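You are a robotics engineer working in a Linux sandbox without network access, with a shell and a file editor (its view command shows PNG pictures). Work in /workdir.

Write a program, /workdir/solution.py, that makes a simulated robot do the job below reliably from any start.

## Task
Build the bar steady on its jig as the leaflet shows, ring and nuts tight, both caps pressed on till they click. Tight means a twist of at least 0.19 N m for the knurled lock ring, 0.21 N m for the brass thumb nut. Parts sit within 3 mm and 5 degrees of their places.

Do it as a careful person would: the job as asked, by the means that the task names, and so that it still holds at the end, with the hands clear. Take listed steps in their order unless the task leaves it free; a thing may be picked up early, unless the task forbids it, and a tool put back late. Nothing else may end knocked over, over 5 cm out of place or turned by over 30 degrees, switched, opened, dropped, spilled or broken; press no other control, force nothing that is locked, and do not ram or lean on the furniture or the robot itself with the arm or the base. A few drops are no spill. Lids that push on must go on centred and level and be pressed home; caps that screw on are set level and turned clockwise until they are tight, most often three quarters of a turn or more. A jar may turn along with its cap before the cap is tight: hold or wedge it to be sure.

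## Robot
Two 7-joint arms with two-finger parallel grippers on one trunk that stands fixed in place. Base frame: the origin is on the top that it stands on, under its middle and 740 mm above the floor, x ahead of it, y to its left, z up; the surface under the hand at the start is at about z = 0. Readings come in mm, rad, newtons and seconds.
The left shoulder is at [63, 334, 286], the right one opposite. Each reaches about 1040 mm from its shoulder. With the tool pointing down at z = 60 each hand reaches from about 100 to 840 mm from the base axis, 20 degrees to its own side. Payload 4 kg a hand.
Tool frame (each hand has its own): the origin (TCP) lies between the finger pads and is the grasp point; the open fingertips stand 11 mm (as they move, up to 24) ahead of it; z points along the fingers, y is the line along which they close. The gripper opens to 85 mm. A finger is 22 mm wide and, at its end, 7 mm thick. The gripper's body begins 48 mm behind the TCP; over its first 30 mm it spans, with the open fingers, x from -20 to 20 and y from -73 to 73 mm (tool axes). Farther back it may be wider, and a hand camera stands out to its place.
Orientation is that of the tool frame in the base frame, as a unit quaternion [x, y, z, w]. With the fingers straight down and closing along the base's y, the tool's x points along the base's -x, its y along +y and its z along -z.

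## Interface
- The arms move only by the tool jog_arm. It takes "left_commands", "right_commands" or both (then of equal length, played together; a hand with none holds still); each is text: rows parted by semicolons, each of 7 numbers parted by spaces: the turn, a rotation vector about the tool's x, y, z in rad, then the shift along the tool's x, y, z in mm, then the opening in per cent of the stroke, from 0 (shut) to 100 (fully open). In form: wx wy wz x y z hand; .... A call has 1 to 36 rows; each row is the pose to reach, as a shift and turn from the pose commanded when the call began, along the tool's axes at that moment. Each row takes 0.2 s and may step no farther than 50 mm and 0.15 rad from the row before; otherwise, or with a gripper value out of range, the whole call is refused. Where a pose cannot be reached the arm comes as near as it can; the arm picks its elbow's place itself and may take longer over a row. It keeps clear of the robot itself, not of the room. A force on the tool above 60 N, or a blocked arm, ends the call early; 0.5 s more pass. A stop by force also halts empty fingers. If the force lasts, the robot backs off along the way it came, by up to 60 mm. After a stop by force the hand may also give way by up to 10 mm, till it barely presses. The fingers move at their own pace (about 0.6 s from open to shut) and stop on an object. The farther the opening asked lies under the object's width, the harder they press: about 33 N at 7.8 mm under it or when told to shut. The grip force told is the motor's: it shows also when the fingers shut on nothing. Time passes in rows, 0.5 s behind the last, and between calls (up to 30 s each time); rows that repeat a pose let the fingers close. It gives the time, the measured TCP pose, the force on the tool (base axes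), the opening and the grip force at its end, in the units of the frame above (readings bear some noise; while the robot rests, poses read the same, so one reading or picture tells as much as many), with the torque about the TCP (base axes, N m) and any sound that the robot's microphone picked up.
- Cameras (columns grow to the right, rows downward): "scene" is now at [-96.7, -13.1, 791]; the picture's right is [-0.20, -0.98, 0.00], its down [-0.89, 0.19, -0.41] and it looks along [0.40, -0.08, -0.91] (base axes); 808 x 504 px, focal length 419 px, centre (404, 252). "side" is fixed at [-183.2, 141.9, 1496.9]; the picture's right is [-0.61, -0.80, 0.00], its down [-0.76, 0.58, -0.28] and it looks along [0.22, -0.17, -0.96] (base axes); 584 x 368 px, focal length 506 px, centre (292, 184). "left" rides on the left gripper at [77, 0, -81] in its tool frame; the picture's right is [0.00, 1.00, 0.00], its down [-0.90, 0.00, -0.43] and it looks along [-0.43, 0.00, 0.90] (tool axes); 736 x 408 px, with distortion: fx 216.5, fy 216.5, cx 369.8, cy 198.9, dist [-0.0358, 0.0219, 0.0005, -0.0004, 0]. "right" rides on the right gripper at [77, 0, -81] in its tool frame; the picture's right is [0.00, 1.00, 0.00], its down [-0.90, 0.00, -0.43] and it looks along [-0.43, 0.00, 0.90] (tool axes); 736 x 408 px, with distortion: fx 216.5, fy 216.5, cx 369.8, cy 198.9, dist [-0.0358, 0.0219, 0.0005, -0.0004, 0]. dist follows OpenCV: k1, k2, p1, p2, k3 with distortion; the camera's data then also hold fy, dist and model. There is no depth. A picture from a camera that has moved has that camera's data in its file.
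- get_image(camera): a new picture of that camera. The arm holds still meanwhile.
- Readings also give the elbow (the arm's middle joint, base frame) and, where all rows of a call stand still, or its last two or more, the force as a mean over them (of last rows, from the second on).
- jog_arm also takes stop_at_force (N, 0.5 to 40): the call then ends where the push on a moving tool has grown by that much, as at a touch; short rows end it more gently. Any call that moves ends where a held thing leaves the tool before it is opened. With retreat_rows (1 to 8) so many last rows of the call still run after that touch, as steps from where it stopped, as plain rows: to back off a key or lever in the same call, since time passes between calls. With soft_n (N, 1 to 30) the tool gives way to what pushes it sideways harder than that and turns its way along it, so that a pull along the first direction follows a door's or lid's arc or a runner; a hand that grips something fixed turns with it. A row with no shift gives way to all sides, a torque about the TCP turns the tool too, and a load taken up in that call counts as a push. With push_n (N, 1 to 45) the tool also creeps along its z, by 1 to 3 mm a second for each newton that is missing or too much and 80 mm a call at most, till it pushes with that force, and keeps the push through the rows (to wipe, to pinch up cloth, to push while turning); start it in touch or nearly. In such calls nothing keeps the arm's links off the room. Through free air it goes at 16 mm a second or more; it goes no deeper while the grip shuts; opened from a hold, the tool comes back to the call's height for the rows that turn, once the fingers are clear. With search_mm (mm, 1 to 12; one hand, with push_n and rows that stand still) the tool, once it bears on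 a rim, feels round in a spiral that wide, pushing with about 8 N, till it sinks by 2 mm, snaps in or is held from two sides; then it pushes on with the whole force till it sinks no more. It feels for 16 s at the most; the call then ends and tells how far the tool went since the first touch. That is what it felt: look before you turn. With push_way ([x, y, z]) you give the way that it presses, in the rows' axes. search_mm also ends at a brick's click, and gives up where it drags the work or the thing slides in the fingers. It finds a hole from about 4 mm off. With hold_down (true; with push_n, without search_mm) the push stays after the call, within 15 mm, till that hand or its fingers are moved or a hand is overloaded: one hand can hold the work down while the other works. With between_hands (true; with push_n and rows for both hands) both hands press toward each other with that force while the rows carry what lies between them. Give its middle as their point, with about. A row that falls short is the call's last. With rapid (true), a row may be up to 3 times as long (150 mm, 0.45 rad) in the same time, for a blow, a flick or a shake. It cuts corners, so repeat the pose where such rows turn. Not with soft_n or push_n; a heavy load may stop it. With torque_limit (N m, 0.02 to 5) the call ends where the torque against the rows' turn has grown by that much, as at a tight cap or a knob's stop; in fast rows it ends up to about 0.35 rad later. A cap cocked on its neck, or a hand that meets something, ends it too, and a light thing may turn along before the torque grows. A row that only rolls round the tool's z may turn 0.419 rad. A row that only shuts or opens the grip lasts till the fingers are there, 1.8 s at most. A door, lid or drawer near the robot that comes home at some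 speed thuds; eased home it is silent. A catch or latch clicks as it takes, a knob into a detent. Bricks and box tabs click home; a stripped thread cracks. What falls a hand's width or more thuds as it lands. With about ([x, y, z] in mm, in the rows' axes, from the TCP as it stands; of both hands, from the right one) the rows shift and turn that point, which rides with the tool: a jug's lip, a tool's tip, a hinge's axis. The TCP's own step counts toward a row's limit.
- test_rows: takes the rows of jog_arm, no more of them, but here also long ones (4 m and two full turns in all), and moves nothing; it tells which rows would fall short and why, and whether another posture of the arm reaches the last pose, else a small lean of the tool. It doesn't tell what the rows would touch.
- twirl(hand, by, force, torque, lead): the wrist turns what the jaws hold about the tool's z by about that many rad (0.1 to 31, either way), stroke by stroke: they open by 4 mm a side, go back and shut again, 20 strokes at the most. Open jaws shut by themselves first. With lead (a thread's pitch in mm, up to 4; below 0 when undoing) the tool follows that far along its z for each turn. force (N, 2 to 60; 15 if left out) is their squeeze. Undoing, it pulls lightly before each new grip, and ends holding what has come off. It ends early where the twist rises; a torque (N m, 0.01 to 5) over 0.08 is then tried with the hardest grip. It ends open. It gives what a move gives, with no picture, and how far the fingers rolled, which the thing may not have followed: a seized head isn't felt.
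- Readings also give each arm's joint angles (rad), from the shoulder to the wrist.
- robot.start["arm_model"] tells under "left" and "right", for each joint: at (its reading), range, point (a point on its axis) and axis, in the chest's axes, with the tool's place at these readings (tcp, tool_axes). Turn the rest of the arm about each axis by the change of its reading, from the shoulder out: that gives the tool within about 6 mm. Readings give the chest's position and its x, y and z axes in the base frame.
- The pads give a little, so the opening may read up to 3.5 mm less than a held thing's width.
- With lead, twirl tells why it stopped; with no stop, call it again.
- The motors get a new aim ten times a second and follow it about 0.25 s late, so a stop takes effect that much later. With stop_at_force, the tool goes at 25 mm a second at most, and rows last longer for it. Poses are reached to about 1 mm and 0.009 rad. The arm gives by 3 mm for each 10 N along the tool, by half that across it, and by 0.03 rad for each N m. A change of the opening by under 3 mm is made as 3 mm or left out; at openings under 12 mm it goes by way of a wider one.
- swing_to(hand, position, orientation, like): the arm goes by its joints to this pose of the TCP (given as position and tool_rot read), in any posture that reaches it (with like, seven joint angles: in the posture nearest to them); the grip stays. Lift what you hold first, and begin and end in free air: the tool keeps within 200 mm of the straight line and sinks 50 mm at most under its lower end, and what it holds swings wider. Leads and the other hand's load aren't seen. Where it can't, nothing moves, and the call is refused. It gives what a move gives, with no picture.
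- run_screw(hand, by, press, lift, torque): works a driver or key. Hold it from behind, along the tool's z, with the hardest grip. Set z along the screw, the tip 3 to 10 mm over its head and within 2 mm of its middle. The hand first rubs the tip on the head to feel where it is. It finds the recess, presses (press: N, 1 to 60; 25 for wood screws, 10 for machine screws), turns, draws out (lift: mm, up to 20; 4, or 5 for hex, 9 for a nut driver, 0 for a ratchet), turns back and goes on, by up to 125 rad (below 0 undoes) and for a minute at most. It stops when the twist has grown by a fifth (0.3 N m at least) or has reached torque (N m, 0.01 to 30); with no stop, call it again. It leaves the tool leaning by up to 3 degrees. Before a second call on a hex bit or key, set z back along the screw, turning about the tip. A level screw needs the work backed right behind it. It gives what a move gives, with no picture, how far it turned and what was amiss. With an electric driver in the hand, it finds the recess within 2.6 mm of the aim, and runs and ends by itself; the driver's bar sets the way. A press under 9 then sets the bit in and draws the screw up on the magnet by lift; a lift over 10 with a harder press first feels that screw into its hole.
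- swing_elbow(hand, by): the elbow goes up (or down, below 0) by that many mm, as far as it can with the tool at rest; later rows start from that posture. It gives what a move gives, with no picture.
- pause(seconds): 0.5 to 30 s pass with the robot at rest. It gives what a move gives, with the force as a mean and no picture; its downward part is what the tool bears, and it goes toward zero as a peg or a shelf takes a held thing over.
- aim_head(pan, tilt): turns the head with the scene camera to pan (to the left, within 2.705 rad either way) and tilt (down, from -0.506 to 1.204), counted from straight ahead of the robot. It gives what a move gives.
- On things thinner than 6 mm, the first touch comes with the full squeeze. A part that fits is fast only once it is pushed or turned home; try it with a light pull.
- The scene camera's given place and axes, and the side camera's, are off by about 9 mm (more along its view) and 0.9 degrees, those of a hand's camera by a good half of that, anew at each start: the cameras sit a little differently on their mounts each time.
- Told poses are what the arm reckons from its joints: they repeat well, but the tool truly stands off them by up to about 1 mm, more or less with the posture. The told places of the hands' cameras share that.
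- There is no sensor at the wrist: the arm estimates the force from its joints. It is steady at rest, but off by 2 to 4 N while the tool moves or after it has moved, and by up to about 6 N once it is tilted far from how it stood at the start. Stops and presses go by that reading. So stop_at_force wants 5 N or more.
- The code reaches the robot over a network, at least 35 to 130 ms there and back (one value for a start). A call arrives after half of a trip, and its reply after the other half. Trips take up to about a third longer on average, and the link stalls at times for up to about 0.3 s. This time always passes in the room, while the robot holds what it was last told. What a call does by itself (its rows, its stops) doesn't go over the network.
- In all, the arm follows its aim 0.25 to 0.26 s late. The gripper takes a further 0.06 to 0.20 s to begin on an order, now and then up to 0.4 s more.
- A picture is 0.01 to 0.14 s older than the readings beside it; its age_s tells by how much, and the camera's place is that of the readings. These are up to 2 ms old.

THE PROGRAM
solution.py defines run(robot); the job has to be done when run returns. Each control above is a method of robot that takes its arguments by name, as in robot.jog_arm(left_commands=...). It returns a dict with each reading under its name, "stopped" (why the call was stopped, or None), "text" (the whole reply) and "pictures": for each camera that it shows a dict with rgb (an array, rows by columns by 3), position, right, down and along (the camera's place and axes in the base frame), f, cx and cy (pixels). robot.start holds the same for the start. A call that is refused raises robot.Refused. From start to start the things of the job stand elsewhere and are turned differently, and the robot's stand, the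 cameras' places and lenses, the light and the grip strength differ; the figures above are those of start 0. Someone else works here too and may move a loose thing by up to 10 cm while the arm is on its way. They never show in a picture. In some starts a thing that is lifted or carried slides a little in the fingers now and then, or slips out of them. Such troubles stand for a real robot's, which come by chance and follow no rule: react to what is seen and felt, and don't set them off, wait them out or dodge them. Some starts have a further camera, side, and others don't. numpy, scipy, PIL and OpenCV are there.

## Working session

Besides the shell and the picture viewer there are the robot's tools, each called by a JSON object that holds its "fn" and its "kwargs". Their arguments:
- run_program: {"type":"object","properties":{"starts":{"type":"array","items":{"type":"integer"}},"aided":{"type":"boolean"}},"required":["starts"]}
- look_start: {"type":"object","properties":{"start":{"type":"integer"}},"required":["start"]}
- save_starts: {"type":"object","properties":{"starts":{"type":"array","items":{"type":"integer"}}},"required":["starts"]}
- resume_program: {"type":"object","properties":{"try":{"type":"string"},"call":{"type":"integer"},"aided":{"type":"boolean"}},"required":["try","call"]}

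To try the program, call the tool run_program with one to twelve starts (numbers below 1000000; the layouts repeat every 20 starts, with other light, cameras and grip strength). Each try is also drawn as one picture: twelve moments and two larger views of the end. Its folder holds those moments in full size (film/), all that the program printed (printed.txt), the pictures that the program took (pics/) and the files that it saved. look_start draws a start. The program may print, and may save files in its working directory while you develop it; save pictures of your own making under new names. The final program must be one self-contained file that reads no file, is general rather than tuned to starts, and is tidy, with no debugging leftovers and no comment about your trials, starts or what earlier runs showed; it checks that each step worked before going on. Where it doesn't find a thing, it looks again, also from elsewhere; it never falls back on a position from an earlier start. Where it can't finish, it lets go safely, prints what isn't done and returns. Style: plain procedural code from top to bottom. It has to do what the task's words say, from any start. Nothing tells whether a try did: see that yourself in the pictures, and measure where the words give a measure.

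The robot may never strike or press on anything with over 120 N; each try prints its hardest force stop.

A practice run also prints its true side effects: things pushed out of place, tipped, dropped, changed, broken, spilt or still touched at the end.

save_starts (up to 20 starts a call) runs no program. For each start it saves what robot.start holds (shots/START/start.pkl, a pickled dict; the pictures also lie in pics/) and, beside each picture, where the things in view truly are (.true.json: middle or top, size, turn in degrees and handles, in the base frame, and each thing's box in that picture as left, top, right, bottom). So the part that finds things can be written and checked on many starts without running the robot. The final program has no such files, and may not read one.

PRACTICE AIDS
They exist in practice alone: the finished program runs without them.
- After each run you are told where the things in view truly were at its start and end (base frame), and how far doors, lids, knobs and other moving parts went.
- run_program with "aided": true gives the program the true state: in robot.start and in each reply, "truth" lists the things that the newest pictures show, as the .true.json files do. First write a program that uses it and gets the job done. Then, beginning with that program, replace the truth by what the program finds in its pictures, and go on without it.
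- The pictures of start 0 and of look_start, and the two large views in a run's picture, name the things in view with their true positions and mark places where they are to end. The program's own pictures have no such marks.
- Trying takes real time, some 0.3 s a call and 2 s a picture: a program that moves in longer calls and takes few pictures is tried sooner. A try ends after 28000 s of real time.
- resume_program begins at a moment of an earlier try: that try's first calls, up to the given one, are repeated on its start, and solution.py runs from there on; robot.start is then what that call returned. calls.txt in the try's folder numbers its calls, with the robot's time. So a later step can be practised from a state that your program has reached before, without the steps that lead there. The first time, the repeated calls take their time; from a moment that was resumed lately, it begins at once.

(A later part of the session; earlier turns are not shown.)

```bash
cd /workdir; wc -l src/*.py dev/*.py; ls runs | tail -40
```

```text
    89 src/p0_head.py
   273 src/p1_cam.py
   244 src/p2_arm.py
   164 src/p3_parts.py
   189 src/p5_look.py
   164 src/p6_fetch.py
   184 src/p7_fit.py
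    58 src/p8_run.py
   130 dev/base.py
    37 dev/c3.py
    93 dev/cal1.py
    20 dev/e10.py
    29 dev/e11.py
    13 dev/e12.py
    38 dev/e13.py
    35 dev/e14.py
    22 dev/e15.py
    32 dev/e2.py
    24 dev/e3.py
    21 dev/e4.py
    34 dev/e5.py
    26 dev/e6.py
    22 dev/e7.py
    32 dev/e8.py
    32 dev/e9.py
    34 dev/lib.py
    43 dev/m_data.py
    20 dev/m_full.py
    82 dev/m_twist.py
    21 dev/mont.py
    42 dev/rec.py
    10 dev/short.py
     9 dev/show.py
    65 dev/solid.py
    56 dev/t_det.py
    14 dev/t_hand.py
    21 dev/t_hand2.py
    26 dev/t_jig.py
    23 dev/t_obl.py
    41 dev/t_plan.py
    31 dev/t_solid.py
    23 dev/t_sp.py
    10 dev/t_truth.py
    17 dev/t_turns.py
    14 dev/t_twist.py
    51 dev/vis.py
  2658 total
008_start0
009_start0
010_start0
011_start0
012_start0
013_start0
014_start0
015_start0
016_start0
017_start0
017_start15
017_start18
017_start5
018_start21
018_start22
018_start24
018_start26
018_start28
018_start31
018_start33
018_start38
019_start0
019_start1
019_start2
019_start3
020_start10
020_start11
020_start12
020_start13
020_start14
020_start18
020_start4
020_start5
020_start6
020_start7
020_start8
020_start9
021_start10
021_start6
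021_start7
```

```bash
cd /workdir; cat src/p0_head.py src/p1_cam.py src/p2_arm.py
```

```text
"""Builds the bar steady on its jig. Lengths are in mm, headings in degrees, joint angles in rad."""
from contextlib import suppress
from types import SimpleNamespace

import cv2
import numpy as np
from scipy import ndimage
from scipy.optimize import least_squares
from scipy.spatial.transform import Rotation

HANDS = ("left", "right")
UP = np.array([0.0, 0.0, 1.0])
REST_HIGH = 15.0
BACK, PLAY = 90.0, 22.0
TILTS = (0, 15, 30, 45, -15, -30, -42)
STROKE, UPPER_ARM, FOREARM, WRIST = 85.3, 420.8, 314.4, 309.5
JOINT_MARGINS = np.array([[0.05, 0.05, 0.05, 0.3, 0.05, 0.05, 0.12], [0.05, 0.05, 0.05, 0.06, 0.05, 0.05, 0.12]])

# The jig in its own frame: the origin is under the post, x leads away from the red triangle.
PLATE_X, PLATE_Y, PLATE_TOP = (-116.5, 95.7), (-118.5, 118.5), 12.0
ARM_HEADINGS, HOUSING_TOP = (0, 120, 240), 62.0
STUD, PILLAR, NIPPLE = np.array([70.0, 0.0, 0.0]), np.array([70.0, 81.0, 0.0]), np.array([-50.0, 0.0, 0.0])
BENCH_X, BENCH_Y, BESIDE_HIGH = (-380.0, 420.0), (-620.0, 620.0), 300.0
LEAFLET_HALF, LEAFLET_HIGH, LEAFLET_DEEP, LEAFLET_LEAN = 210.0, 265.0, 193.0, np.radians(27.0)

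job = SimpleNamespace()


class Trouble(Exception):
    """Something that did not work out, and how much of the patience with a step it uses up."""

    def __init__(self, message, weight=1):
        super().__init__(message)
        self.weight = weight


# ---------------------------------------------------------------- frames

def about_z(degrees):
    """Rotation matrices about the vertical, for one angle or an array of them."""
    angle = np.radians(degrees)
    c, s, zero = np.cos(angle), np.sin(angle), np.zeros(np.shape(angle))
    return np.stack([c, -s, zero, s, c, zero, zero, zero, zero + 1], -1).reshape(np.shape(angle) + (3, 3))


def about(vector):
    return Rotation.from_rotvec(vector).as_matrix()


def pointing_down(heading, tilt=0.0):
    """Tool axes with the camera toward `heading` and the fingertips leaning toward it by `tilt`."""
    return about_z(heading) @ about(np.multiply.outer(np.radians(tilt), [0, -1, 0])) @ np.diag([1.0, -1.0, -1.0])


def heading_of(axes):
    return np.degrees(np.arctan2(axes[..., 0, 1], -axes[..., 1, 1]))


def wrapped(degrees, period=360.0):
    return (degrees + period / 2) % period - period / 2


def from_frame(pose, points):
    """Points given in the frame of a pose (x, y, z, heading), in the frame around it."""
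    return np.asarray(points, float) @ about_z(pose[3]).T + pose[:3]


def into_frame(pose, points):
    return (np.asarray(points, float) - pose[:3]) @ about_z(pose[3])


def on_pose(pose, inner):
    """The pose `inner`, given in the frame of `pose`, in the frame around it."""
    return np.array([*from_frame(pose, inner[:3]), pose[3] + inner[3]])


def grid(*ranges):
    return np.stack(np.meshgrid(*ranges, indexing="ij"), -1).reshape(-1, len(ranges)).astype(float)


def ring_points(radius, z, count=12, x=0.0, y=0.0):
    angle = np.linspace(0, 2 * np.pi, count, endpoint=False)
    return np.column_stack([x + radius * np.cos(angle), y + radius * np.sin(angle), np.full(count, float(z))])


def three_times(points):
    return np.vstack([np.atleast_2d(points) @ about_z(heading).T for heading in ARM_HEADINGS])


# ---------------------------------------------------------------- pictures

def view_of(picture, fix=None):
    """A picture with its camera; `fix` corrects the camera's turn, place and focal length."""
    axes = Rotation.from_matrix(np.column_stack([picture["right"], picture["down"], picture["along"]])).as_matrix()
    view = SimpleNamespace(rgb=np.asarray(picture["rgb"], np.float32), told_axes=axes, told_f=picture["f"],
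                           told_place=np.array(picture["position"], float), layers={},
                           centre=np.array([picture["cx"], picture["cy"]]) - 0.5, dist=picture.get("dist"))
    view.free = np.ones(view.rgb.shape[:2], bool)
    view.free[:2] = view.free[-2:] = view.free[:, :2] = view.free[:, -2:] = False
    return with_fix(view, np.zeros(7) if fix is None else fix)


def with_fix(view, fix):
    return SimpleNamespace(**{**vars(view), "axes": view.told_axes @ about(fix[:3]), "f": view.told_f * (1 + fix[6]),
                              "place": view.told_place + view.told_axes @ fix[3:6]})


def project(view, points):
    ray = (points - view.place) @ view.axes
    flat = ray[..., :2] / np.maximum(ray[..., 2:], 1e-3)
    if view.dist is not None:
        k1, k2, p1, p2, k3 = view.dist
        x, y = np.clip(flat[..., 0], -3, 3), np.clip(flat[..., 1], -3, 3)
        r2 = x * x + y * y
        gain = 1 + r2 * (k1 + r2 * (k2 + r2 * k3))
        flat = np.stack([x * gain + 2 * p1 * x * y + p2 * (r2 + 2 * x * x),
                         y * gain + p1 * (r2 + 2 * y * y) + 2 * p2 * x * y], -1)
    return flat * view.f + view.centre


def pixels_of(view, points):
    """Row and column indices of points; those outside the picture land on its masked border."""
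    pixel = np.clip(project(view, points) + 0.5, 0, np.array(view.free.shape[::-1]) - 1).astype(int)
    return pixel[..., 1], pixel[..., 0]


def outside_of(view, clouds):
    """The pixels that lie outside the outline of each cloud of points."""
    free = view.free.astype(np.uint8)
    for cloud in clouds:
        ahead = cloud[(cloud - view.place) @ view.axes[:, 2] > 5]
        if len(ahead) > 2:
            cv2.fillConvexPoly(free, cv2.convexHull(np.round(project(view, ahead)).astype(np.int32)), 0)
    return free.astype(bool)


def without(view, clouds):
    return SimpleNamespace(**{**vars(view), "free": outside_of(view, clouds)})


def as_clouds(balls):
    ways = grid([-1, 0, 1], [-1, 0, 1], [-1, 0, 1])
    return balls[:, None, :3] + balls[:, None, 3:] * ways / np.maximum(np.linalg.norm(ways, axis=1, keepdims=True), 1)


def ramp(value, low, high):
    return np.clip((value - low) / (high - low), 0, 1)


def add_plain_layers(view):
    """Layers that need no white balance: what is green, and dark dots on a light ground."""
    red, green, blue = np.moveaxis(view.rgb + 4, 2, 0)
    light = (red + green + blue) / 3
    view.layers["green"] = ramp(1 - (red + blue) / 2 / green, 0.05, 0.13)
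    view.layers["not green"] = 1 - view.layers["green"]
    dots = ramp(1 - light / cv2.morphologyEx(light, cv2.MORPH_CLOSE, np.ones((21, 21))), 0.1, 0.5)
    view.layers["dot"] = cv2.dilate(dots, np.ones((3, 3)))
    view.layers["blank"] = (1 - dots) * view.layers["not green"]


def add_colour_layers(view, bench):
    """Layers for the parts' colours, balanced on the colour that the bench has in this picture."""
    red, green, blue = np.moveaxis((view.rgb + 3) / (bench + 3) * np.float32([0.81, 1, 0.855]), 2, 0)
    layers = view.layers
    white, neutral = ramp(green, 1.6, 1.9), ramp(np.maximum(red, blue) / green, 1.3, 1.15) * ramp(blue / red, 0.7, 0.85)
    layers["bench"] = ramp(np.maximum(red, blue) / green, 0.98, 0.91)
    layers["dark"] = ramp(green, 0.85, 0.6)
    layers["red"] = ramp(red / green, 1.2, 1.45) * ramp(red, 0.35, 0.55)
    layers["blue"] = ramp(blue / green, 1.1, 1.35)
    layers["paint"] = np.maximum(layers["blue"], 0.9 * white)
    layers["yellow"] = ramp(blue / green, 0.6, 0.48) * (1 - layers["red"])
    layers["brass"] = np.maximum(ramp(blue / red, 0.9, 0.76) * (1 - layers["red"]) * ramp(green, 0.55, 0.8), white)
    layers["nipple"] = 0.6 + 0.4 * cv2.dilate(layers["brass"], np.ones((5, 5)))
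    layers["black"] = neutral * layers["dark"] * np.maximum(1 - layers["bench"], layers["dot"])
    layers["steel"] = neutral * ramp(green, 0.4, 0.6) * (1 - layers["bench"])
    layers["bench"] *= 1 - 0.5 * layers["black"]
    for name in ("bench", "red", "blue", "dot"):
        layers["not " + name] = 1 - layers[name]


def likeness(view, stencil, poses):
    """For each pose, how well the picture shows each (layer, points) of the stencil: the geometric mean."""
    score, live = np.ones(len(poses)), np.arange(len(poses))
    for layer, points in stencil:
        pixel = pixels_of(view, points @ np.swapaxes(about_z(poses[live, 3]), 1, 2) + poses[live, None, :3])
        seen = view.free[pixel]
        score[live] *= (view.layers[layer][pixel] * seen).sum(1) / np.maximum(seen.sum(1), 0.6 * len(points))
        live = np.flatnonzero(score > 0.02)
    return np.where(score > 0.02, score, 0) ** (1 / len(stencil))


def best_pose(view, stencil, poses, step, turn_step):
    """The best of some coarse poses, polished on finer grids, and its likeness."""
    scores = likeness(view, stencil, poses)
    for _ in range(2):
        step, turn_step = step / 2.5, turn_step / 2.5
        around = grid(np.arange(-2, 3) * step, np.arange(-2, 3) * step, [0], np.unique(np.arange(-2, 3) * turn_step))
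        poses = (poses[np.argsort(-scores)[:4], None] + around).reshape(-1, 4)
        scores = likeness(view, stencil, poses)
    return poses[scores.argmax()], scores.max()


# ---------------------------------------------------------------- fitting outlines to edges
# An outline has one row for each edge point: x, y, the outward normal, and the height at which
# the edge shows when it faces away from the camera and toward it (nan: it does not show).

def arc(radius, z_far, z_near, x=0.0, y=0.0, first=0.0, last=360.0):
    count = int(np.clip(radius * np.radians(last - first) / 2.5, 12 * (last - first) / 360, 48))
    angle = np.radians(first + (np.arange(count) + 0.5) * (last - first) / count)
    c, s = np.cos(angle), np.sin(angle)
    return np.column_stack([x + radius * c, y + radius * s, c, s, np.full(count, z_far), np.full(count, z_near)])


def side(start, end, z_far, z_near, count):
    """A straight edge, with the outside on its right."""
    start, way = np.array(start, float), np.subtract(end, start)
    normal = np.array([way[1], -way[0]]) / np.linalg.norm(way)
    along = (np.arange(count)[:, None] + 0.5) / count
    return np.column_stack([start + along * way, np.tile([*normal, z_far, z_near], (count, 1))])


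def turned(outline, heading):
    flat = about_z(heading)[:2, :2].T
    return np.column_stack([outline[:, :2] @ flat, outline[:, 2:4] @ flat, outline[:, 4:]])


def find_edges(view, outline, turn, shift, reach):
    """For the visible points of an outline: the point, the edge's normal and place in the picture, its strength."""
    eye = (view.place - shift) @ turn
    facing = ((eye[:2] - outline[:, :2]) * outline[:, 2:4]).sum(1) > 0
    points = np.column_stack([outline[:, :2], np.where(facing, outline[:, 5], outline[:, 4])])
    tangents = np.column_stack([-outline[:, 3], outline[:, 2], np.zeros(len(outline))])
    shown = np.isfinite(points[:, 2])
    shown[shown] = view.free[pixels_of(view, points[shown] @ turn.T + shift)]
    points, tangents = points[shown], tangents[shown]
    if not len(points):
        return points, points[:, :2], points[:, :2], points[:, 0]
    pixel = project(view, points @ turn.T + shift)
    along = project(view, (points + 0.1 * tangents) @ turn.T + shift) - pixel
    normals = along[:, ::-1] * [-1, 1] / np.linalg.norm(along, axis=1, keepdims=True)
    steps = np.arange(-reach - 1.5, reach + 1.6, 0.25)
    spots = (pixel[:, None] + steps[:, None] * normals[:, None]).astype(np.float32)
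    profile = cv2.remap(view.rgb, spots[..., 0], spots[..., 1], cv2.INTER_CUBIC, borderMode=cv2.BORDER_REPLICATE)
    slope = 4 * np.linalg.norm(ndimage.gaussian_filter1d(profile, 2.0, axis=1, order=1), axis=2)[:, 5:-5]
    steps = steps[6:-6]
    before, here, after = slope[:, :-2], slope[:, 1:-1], slope[:, 2:]
    peaks = np.sqrt(here) * ((here >= before) & (here > after)) * (1 - 0.5 * (steps / reach) ** 2)
    pick = np.arange(len(points)), peaks.argmax(1)
    offset = steps[pick[1]] + 0.125 * (before - after)[pick] / np.minimum((before - 2 * here + after)[pick], -1e-6)
    return points, normals, pixel + offset[:, None] * normals, here[pick] * (peaks[pick] > 0)


def fit_outline(outline, placings, guess, spread, reaches):
    """Adjusts values so that the outline lies on the edges. `placings(values)` lists (view, turn, shift).

    Returns the values and the share of the visible outline that an edge bears out.
    """
    guess, spread = np.array(guess, float), np.array(spread, float)
    values, share = guess.copy(), 0.0
    for reach in reaches:
        edges = [find_edges(view, outline, turn, shift, reach) for view, turn, shift in placings(values)]
        sure = ramp(np.concatenate([edge[3] for edge in edges]), 4, 14)
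        if len(sure) < 8:
            return values, 0.0

        def misfit(trial):
            return np.concatenate([((project(view, points @ turn.T + shift) - found) * normals).sum(1)
                                   for (view, turn, shift), (points, normals, found, _) in zip(placings(trial), edges)])

        miss = misfit(values)
        slopes = np.column_stack([(misfit(values + step) - miss) * 1e3 for step in np.diag(spread) * 1e-3])
        change = np.zeros(len(values))
        for _ in range(6):
            weight = sure / (1 + ((miss + slopes @ change) / (0.1 + 0.2 * reach)) ** 2)
            change = -np.linalg.solve(slopes.T @ (weight[:, None] * slopes) + np.eye(len(values)),
                                      slopes.T @ (weight * miss) + (values - guess) / spread)
        values = values + change * spread
        share = np.mean((np.abs(miss + slopes @ change) < 0.8) * (sure > 0))
    return values, share


def fit_pose(view, outline, pose, spread=(10, 10, 1e-3, 5), reaches=(5, 3, 2, 1.5)):
    return fit_outline(outline, lambda trial: [(view, about_z(trial[3]), trial[:3])], pose, spread, reaches)


def sharpest(view, outline, turn, shifts):
    """Of some places for an outline, the one where it lies on the strongest edges."""
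    points, normals, _, _ = find_edges(view, outline, turn, shifts.mean(0), 1)
    if not len(points):
        return shifts.mean(0)
    pixels = project(view, points @ turn.T + shifts[:, None])
    ahead, behind = (cv2.remap(view.rgb, *np.float32(np.moveaxis(pixels + way, 2, 0)), cv2.INTER_LINEAR)
                     for way in (0.8 * normals, -0.8 * normals))
    return shifts[np.sqrt(np.linalg.norm(ahead - behind, axis=2)).sum(1).argmax()]


# ---------------------------------------------------------------- the jig and the leaflet

SCREWS = grid([-105.8, 84.8], [-107.8, 107.8], [PLATE_TOP])
PINS = three_times([[48.0, 18.4, PLATE_TOP], [48.0, -18.4, PLATE_TOP]])
THICK_PINS = grid([25.0], [-43.3, 43.3], [PLATE_TOP])


def jig_outline():
    corners = [(PLATE_X[i], PLATE_Y[j]) for i, j in ((0, 0), (1, 0), (1, 1), (0, 1))]
    edges = [side(corners[k - 1], corners[k], PLATE_TOP, np.nan, 30) for k in range(4)]
    for places, radius, high in ((SCREWS, 5.7, 2.6), (PINS, 3.7, 5.8), (THICK_PINS, 4.7, 7.2),
                                 (three_times(PILLAR), 8.7, 9.6)):
        edges += [arc(radius, PLATE_TOP + high, PLATE_TOP, x, y) for x, y, _ in places]
    return np.vstack(edges)


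def find_jig(view, near=None):
    """The jig's pose in a picture, looked for all over or near a pose, and how well it fits."""
< truncated 46 characters > -25, 25, 55], [PLATE_TOP]), grid([-70, -30, 20, 50], [-107, 107], [PLATE_TOP])])
    outside = np.vstack([grid([-130, 109], [-90, -30, 30, 90], [5]), grid([-95, -40, 20, 75], [-132, 132], [5])])
    dots = np.vstack([SCREWS, PINS, THICK_PINS, three_times(PILLAR) + PLATE_TOP * UP]) + 3 * UP
    if near is None:
        poses = grid(np.arange(-100, 750, 12), np.arange(-700, 700, 12), [0], [0])
        poses = poses[likeness(view, [("not green", ring_points(80, PLATE_TOP))], poses) > 0.8]
        poses = (poses[:, None] + grid([0], [0], [0], np.arange(-84, 90, 6))).reshape(-1, 4)
    else:
        poses = near + grid(np.arange(-36, 37, 12), np.arange(-36, 37, 12), [0], [-4, 0, 4])
    if not len(poses):
        return None, 0.0
    poses = poses[np.argsort(-likeness(view, [("blank", inside), ("green", outside)], poses))[:60]]
    poses = (poses[:, None] + grid([-4, 0, 4], [-4, 0, 4], [0], [-2, 0, 2])).reshape(-1, 4)
    pose, score = best_pose(view, [("blank", inside), ("green", outside), ("dot", dots)], poses, 4, 2)
    return fit_pose(view, jig_outline(), pose, (10, 10, 8, 3))[0], score


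def fit_camera(views, poses, known=None):
    """The fix of a camera that makes its views of the jig agree, the jig's pose unless known, and the fit's share."""
    def placings(values):
        return [(with_fix(view, values[:7]), about_z(values[10]), values[7:10]) for view in views]

    def misfit(values):
        misses = [project(fixed, SCREWS @ turn.T + shift) - project(view, from_frame(pose, SCREWS))
                  for (fixed, turn, shift), view, pose in zip(placings(values), views, poses)]
        return np.concatenate([np.ravel(misses), (values - guess) / spread])

    guess = np.array([*np.zeros(7), *(np.mean(poses, 0) * [1, 1, 0, 1] if known is None else known)])
    spread = np.array([0.012, 0.012, 0.012, 6, 6, 6, 0.004, *([20, 20, 0.2, 3] if known is None else [0.1] * 4)])
    values = least_squares(misfit, guess, x_scale=spread).x
    values, share = fit_outline(jig_outline(), placings, values, spread, (3, 2, 1.5, 1.5))
    return values[:7], values[7:], share


def find_leaflet(view, jig):
    """The pose of the middle of the leaflet's foot in the jig's frame, and how well it fits."""
    def on_face(y, z):
        return np.column_stack([grid(y, z)[:, 1] * np.tan(LEAFLET_LEAN), grid(y, z)])

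    paper = [on_face(np.linspace(-200, 200, 11), [8]), on_face([-203, 203], [8, 25, 45, 70])]
    bench = [grid([-8], np.linspace(-200, 200, 11), [0]), on_face([-217, 217], [4, 15, 30, 45])]
    stencil = [("not green", points) for points in paper] + [("green", points) for points in bench]
    poses = grid(np.arange(100, 340, 8), np.arange(-300, 301, 10), [0], np.arange(-30, 31, 3))
    poses = np.column_stack([from_frame(jig, poses[:, :3]), poses[:, 3] + jig[3]])
    pose, score = best_pose(view, stencil, poses, 8, 3)
    return np.array([*into_frame(jig, pose[:3])[:2], 0.0, pose[3] - jig[3]]), score


# ---------------------------------------------------------------- what takes up room
# Bodies are sets of balls, one row each: x, y, z, radius.

def chain(start, end, radius, count):
    places = np.moveaxis(np.linspace(np.asarray(start, float), np.asarray(end, float), count), 0, -2)
    return np.concatenate([places, np.full(places.shape[:-1] + (1,), float(radius))], -1)


def balls_at(pose, balls):
    return np.column_stack([from_frame(pose, balls[:, :3]), balls[:, 3]])


MAST = np.vstack([[0, 0, 0, 54], chain((0, 0, 40), (0, 0, 90), 30, 3), chain((60, 0, 97), (-82, 0, 97), 28, 9),
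                  chain((0, 0, 100), (-150, 0, 700), 28, 24), chain((-130, -60, 790), (-130, 60, 790), 95, 3)])


def fingertip(width):
    """How far the fingertips stand ahead of the tool's origin at an opening."""
    return np.sqrt(57.15 ** 2 - (width / 2 - 5.5) ** 2) - 32.75


def hand_balls(width):
    tip, half = fingertip(width), width / 2
    finger = np.array([(5, half + 3, tip - 6, 7), (-5, half + 3, tip - 6, 7), (0, half + 5, tip - 26, 13),
                       (0, 0.6 * half + 22, tip - 52, 17), (0, 0.46 * half + 34, -62, 20), (60, 25, -160, 28)])
    body = [(0, 0, -70, 28), (0, 0, -105, 45), (83, 0, -93, 24), (52, 0, -95, 22), (-50, 0, -98, 24),
            (0, 0, -160, 48), (0, 0, -215, 46), (0, 0, -262, 46)]
    return np.vstack([finger, finger * [1, -1, 1, 1], body])


def forward(hand, joints):
    """For rows of joint angles: a point on each joint's axis, these axes, and the tool's place and axes."""
    arm = job.arms[hand]
    turn, shift, points, axes = np.eye(3), np.zeros((len(joints), 3)), [], []
    for k in range(7):
        points.append(turn @ arm.points[k] + shift)
        axes.append(turn @ arm.axes[k] + 0 * shift)
        turn = about(axes[k] * (joints[:, k:k + 1] - arm.at[k])) @ turn
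        shift = points[k] - turn @ arm.points[k]
    return np.stack(points, 1), np.stack(axes, 1), turn @ arm.tcp + shift, turn @ arm.tool_axes


def inverse(hand, places, tool_axes):
    """Elbow-up joint angles for rows of tool poses, and which of them are within reach."""
    arm = job.arms[hand]
    wrist = places - WRIST * tool_axes[:, :, 2] - [*arm.points[0, :2], arm.points[1, 2]]
    span = np.clip(np.linalg.norm(wrist, axis=1), 150, UPPER_ARM + FOREARM - 2)
    bearing = np.degrees(np.arctan2(wrist[:, 1], wrist[:, 0]))
    joints = np.zeros((len(places), 7))
    joints[:, 0] = arm.axes[0, 2] * np.radians(bearing)
    joints[:, 1] = (np.arctan2(np.hypot(wrist[:, 0], wrist[:, 1]), wrist[:, 2])
                    - np.arccos((UPPER_ARM ** 2 + span ** 2 - FOREARM ** 2) / (2 * UPPER_ARM * span)))
    joints[:, 3] = np.arccos((span ** 2 - UPPER_ARM ** 2 - FOREARM ** 2) / (2 * UPPER_ARM * FOREARM))
    joints[:, 5] = np.maximum(np.pi - joints[:, 1] - joints[:, 3], 0.6)
    joints[:, 6] = arm.axes[0, 2] * np.radians(wrapped(heading_of(tool_axes) - bearing))
    for _ in range(12):
        points, axes, place, turn = forward(hand, joints)
        miss = np.hstack([(places - place) / 300, Rotation.from_matrix(tool_axes @ np.swapaxes(turn, 1, 2)).as_rotvec()])
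        slopes = np.concatenate([np.cross(axes, place[:, None] - points) / 300, axes], 2)
        slopes[:, 2] = 0
        step = np.linalg.solve(slopes @ np.swapaxes(slopes, 1, 2) + 1e-3 * np.eye(7), slopes @ miss[:, :, None])[..., 0]
        joints = wrapped(joints + np.clip(step, -0.5, 0.5), 2 * np.pi)
    within = (joints > arm.range[:, 0] + JOINT_MARGINS[0]) & (joints < arm.range[:, 1] - JOINT_MARGINS[1])
    return joints, within.all(1) & (np.abs(miss).max(1) < 0.005)


def arm_balls(hand, joints, tool_balls):
    """For rows of joint angles: the balls of the base and the upper arm, of the forearm, and of the hand."""
    points, _, place, axes = forward(hand, joints)
    shoulder, elbow, wrist = points[:, 1], points[:, 3], points[:, 5]
    column = job.arms[hand].points[0] * [1, 1, 0] + 0 * shoulder
    upper = [chain(column, column + 240 * UP, 50, 7), chain(shoulder, elbow, 58, 9)]
    on_tool = tool_balls[:, :3] @ np.swapaxes(axes, 1, 2) + place[:, None]
    return (np.concatenate(upper, 1), chain(elbow, wrist, 56, 7),
            np.concatenate([on_tool, np.tile(tool_balls[:, 3:], (len(joints), 1, 1))], 2))


def arm_now(hand):
    return np.concatenate(arm_balls(hand, joints_now(hand)[None], hand_balls(width_now(hand))), 1)[0]


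def room_gap(balls):
    """How far balls are from the jig's plate, the leaflet, the wall and what stands beside the bench."""
    x, y, z = np.moveaxis(into_frame(job.jig, balls[..., :3]), -1, 0)
    over = [np.maximum(PLATE_X[0] - x, x - PLATE_X[1]), np.abs(y) - PLATE_Y[1], z - PLATE_TOP]
    plate = np.linalg.norm(np.maximum(over, 0), axis=0)
    beside = np.maximum(BENCH_Y[1] - np.abs(y), z - BESIDE_HIGH)
    wall = BENCH_X[1] - x
    x, y, z = np.moveaxis(into_frame(job.leaflet, np.stack([x, y, z], -1)), -1, 0)
    over = [z * np.sin(LEAFLET_LEAN) - x * np.cos(LEAFLET_LEAN), x - LEAFLET_DEEP, np.abs(y) - LEAFLET_HALF, z - LEAFLET_HIGH]
    leaflet = np.linalg.norm(np.maximum(over, 0), axis=0) - 8
    return np.min([plate, beside, wall - 10, leaflet], 0) - balls[..., 3]


def gap_between(balls, others):
    """For each row of balls, the least gap to a set of other balls, or to the same row of them."""
    apart = (balls[..., :3] ** 2).sum(-1)[..., None] + (others[..., :3] ** 2).sum(-1)[..., None, :]
    apart -= 2 * balls[..., :3] @ np.swapaxes(others[..., :3], -1, -2)
    return (np.sqrt(np.maximum(apart, 0)) - balls[..., 3:] - others[..., None, :, 3]).min((-1, -2))


def clearance(hand, joints, tool_balls, things):
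    """For rows of joint angles, how far the arm and the balls on its tool stay from all else, the other arm being parked."""
    upper, fore, tool = arm_balls(hand, joints, tool_balls)
    moving = np.concatenate([upper[:, 11:], fore, tool], 1)
    robot = np.vstack([MAST, job.idle[other(hand)]])
    bulky = tool[:, tool_balls[:, 2] < -40]
    return np.min([gap_between(moving, robot) - 6, gap_between(tool, upper[:, :12]), gap_between(tool, things),
                   room_gap(moving).min(1), (bulky[..., 2] - bulky[..., 3]).min(1)], 0)


# ---------------------------------------------------------------- moving

def other(hand):
    return HANDS[hand == "left"]


def joints_now(hand):
    return np.array(job.now[hand + "_joint angles"], float)


def place_now(hand):
    return np.array(job.now[hand + "_position"], float)


def axes_now(hand):
    return Rotation.from_quat(job.now[hand + "_tool_rot"]).as_matrix()


def width_now(hand):
    return float(np.clip(job.now[hand + "_width"], 0, STROKE))


def noted(reply):
    """Keeps a reply's readings and sounds."""
    job.now = reply
    job.sounds += str(reply.get("heard", ""))
    return reply


def rows_to(hand, place, axes, step, rest):
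    """Rows that lead straight from the tool's present pose to another."""
    shift = axes_now(hand).T @ (place - place_now(hand))
    turn = Rotation.from_matrix(axes_now(hand).T @ axes).as_rotvec()
    count = int(np.clip(np.ceil(max(np.linalg.norm(shift) / step, np.linalg.norm(turn) / 0.14)), 1, 36 - rest))
    shares = np.minimum(np.arange(1, count + rest + 1) / count, 1)
    return [[*(share * turn), *(share * shift)] for share in shares]


def as_commands(hand, rows):
    opening = 100 * job.opening[hand] / STROKE
    return {hand + "_commands": ";".join(" ".join(f"{value:.4f}" for value in (*row, opening)) for row in rows)}


def jog(hand, rows, **extras):
    return noted(job.robot.jog_arm(**as_commands(hand, rows), **extras))


def move(hand, place, axes, step=35, rest=0, **extras):
    return jog(hand, rows_to(hand, place, axes, step, rest), **extras)


def can_move(hand, place, axes):
    reply = job.robot.test_rows(**as_commands(hand, rows_to(hand, place, axes, 35, 0)))
    return "fall short" not in reply["text"]


def set_opening(hand, opening):
    job.opening[hand] = min(opening, STROKE)
    return jog(hand, [[0] * 6])


def round_base(hand, bearings, radius, height):
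    return job.arms[hand].points[0] * [1, 1, 0] + radius * about_z(bearings)[:, :, 0] + height * UP


def by_ways(hand, ends):
    """Postures to pass through: first above and behind both ends, then near them and all round the arm's base."""
    _, _, places, axes = forward(hand, ends)
    offsets = [lift * UP - back * axes[:, :, 2] for lift, back in ((60, 0), (130, 0), (60, 80), (220, 0))]
    above, ok = inverse(hand, np.vstack([places + offset for offset in offsets]), np.tile(axes, (len(offsets), 1, 1)))
    bearings, radii, heights = job.chance.uniform([-170, 170, 200], [170, 480, 480], (300, 3)).T
    around = inverse(hand, round_base(hand, bearings, radii[:, None], heights[:, None]), pointing_down(bearings))[0]
    around[:, 6] = job.chance.normal(ends[:, 6].mean(), np.linspace(0.3, 3, 300))
    near = np.tile(ends, (150, 1)) + job.chance.normal(0, [0.4, 0.25, 0, 0.35, 0.4, 0.4, 0.5], (300, 7))
    mixed = np.clip(np.stack([around, near], 1).reshape(-1, 7), *(job.arms[hand].range.T + JOINT_MARGINS * [[1], [-1]]))
    return np.vstack([above[ok], mixed])


def route(start, goal, postures, is_clear):
    """Postures that lead from start to goal: a tree grows from each toward the same postures until they meet."""
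    trees = [[start]], [[goal]]
    for posture in [goal, *postures]:
        arrived = []
        for tree in trees:
            path = min(tree, key=lambda path: np.linalg.norm((path[-1] - posture) * [2, 2, 1, 2, 1, 1, 0.5]))
            for share in (1, 0.5, 0.2):
                step = path[-1] + share * (posture - path[-1])
                if is_clear(path[-1], step):
                    tree.append(path + [step])
                    arrived += tree[-1:] * (share == 1)
                    break
        if len(arrived) == 2:
            way, short = arrived[0] + arrived[1][-2::-1], []
            while len(way) > 1:
                way = way[next(k for k in range(len(way) - 1, 0, -1) if k == 1 or is_clear(way[0], way[k])):]
                short.append(way[0])
            return short
    raise Trouble("there is no free way for the arm")


def swing(hand, place, axes):
    """Takes the tool to a pose through free air, by way of other postures where something is in between."""
    tool_balls, things = np.vstack([hand_balls(width_now(hand)), job.load[hand]]), things_balls()
    goal, refused = inverse(hand, place[None], axes[None])[0][0], []

    def is_clear(start, end):
        joints = np.linspace(start, end, int(np.abs(end - start).max() / 0.04) + 2)
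        places = forward(hand, joints)[2]
        return (not any(np.abs(np.array([start, end]) - leg).max() < 0.1 for leg in refused)
                and np.linalg.norm(places - np.linspace(places[0], places[-1], len(places)), axis=1).max() < 170
                and places[:, 2].min() > max(min(places[0, 2], places[-1, 2]) - 25, lowest)
                and clearance(hand, joints, tool_balls, things).min() > margin)

    while len(refused) < 4:
        ends = np.array([joints_now(hand), goal])
        margin = min(25, clearance(hand, ends, tool_balls, things).min() - 3)
        lowest = min(150, place_now(hand)[2], place[2]) - 15
        postures = by_ways(hand, ends)
        way = route(*ends, postures[clearance(hand, postures, tool_balls, things) > margin + 5], is_clear)
        _, _, places, turns = forward(hand, np.array(way))
        places[-1], turns[-1] = place, axes
        try:
            for joints, to_place, to_axes in zip(way, places, turns):
                reply = noted(job.robot.swing_to(hand=hand, position=to_place.tolist(), like=joints.tolist(),
                                                 orientation=Rotation.from_matrix(to_axes).as_quat().tolist()))
                if reply["stopped"]:
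                    raise Trouble(f"the {hand} arm was stopped on its way: {reply['stopped']}")
            return
        except job.robot.Refused:
            refused.append([joints_now(hand), joints])
    raise Trouble(f"the {hand} arm does not take the way")
```

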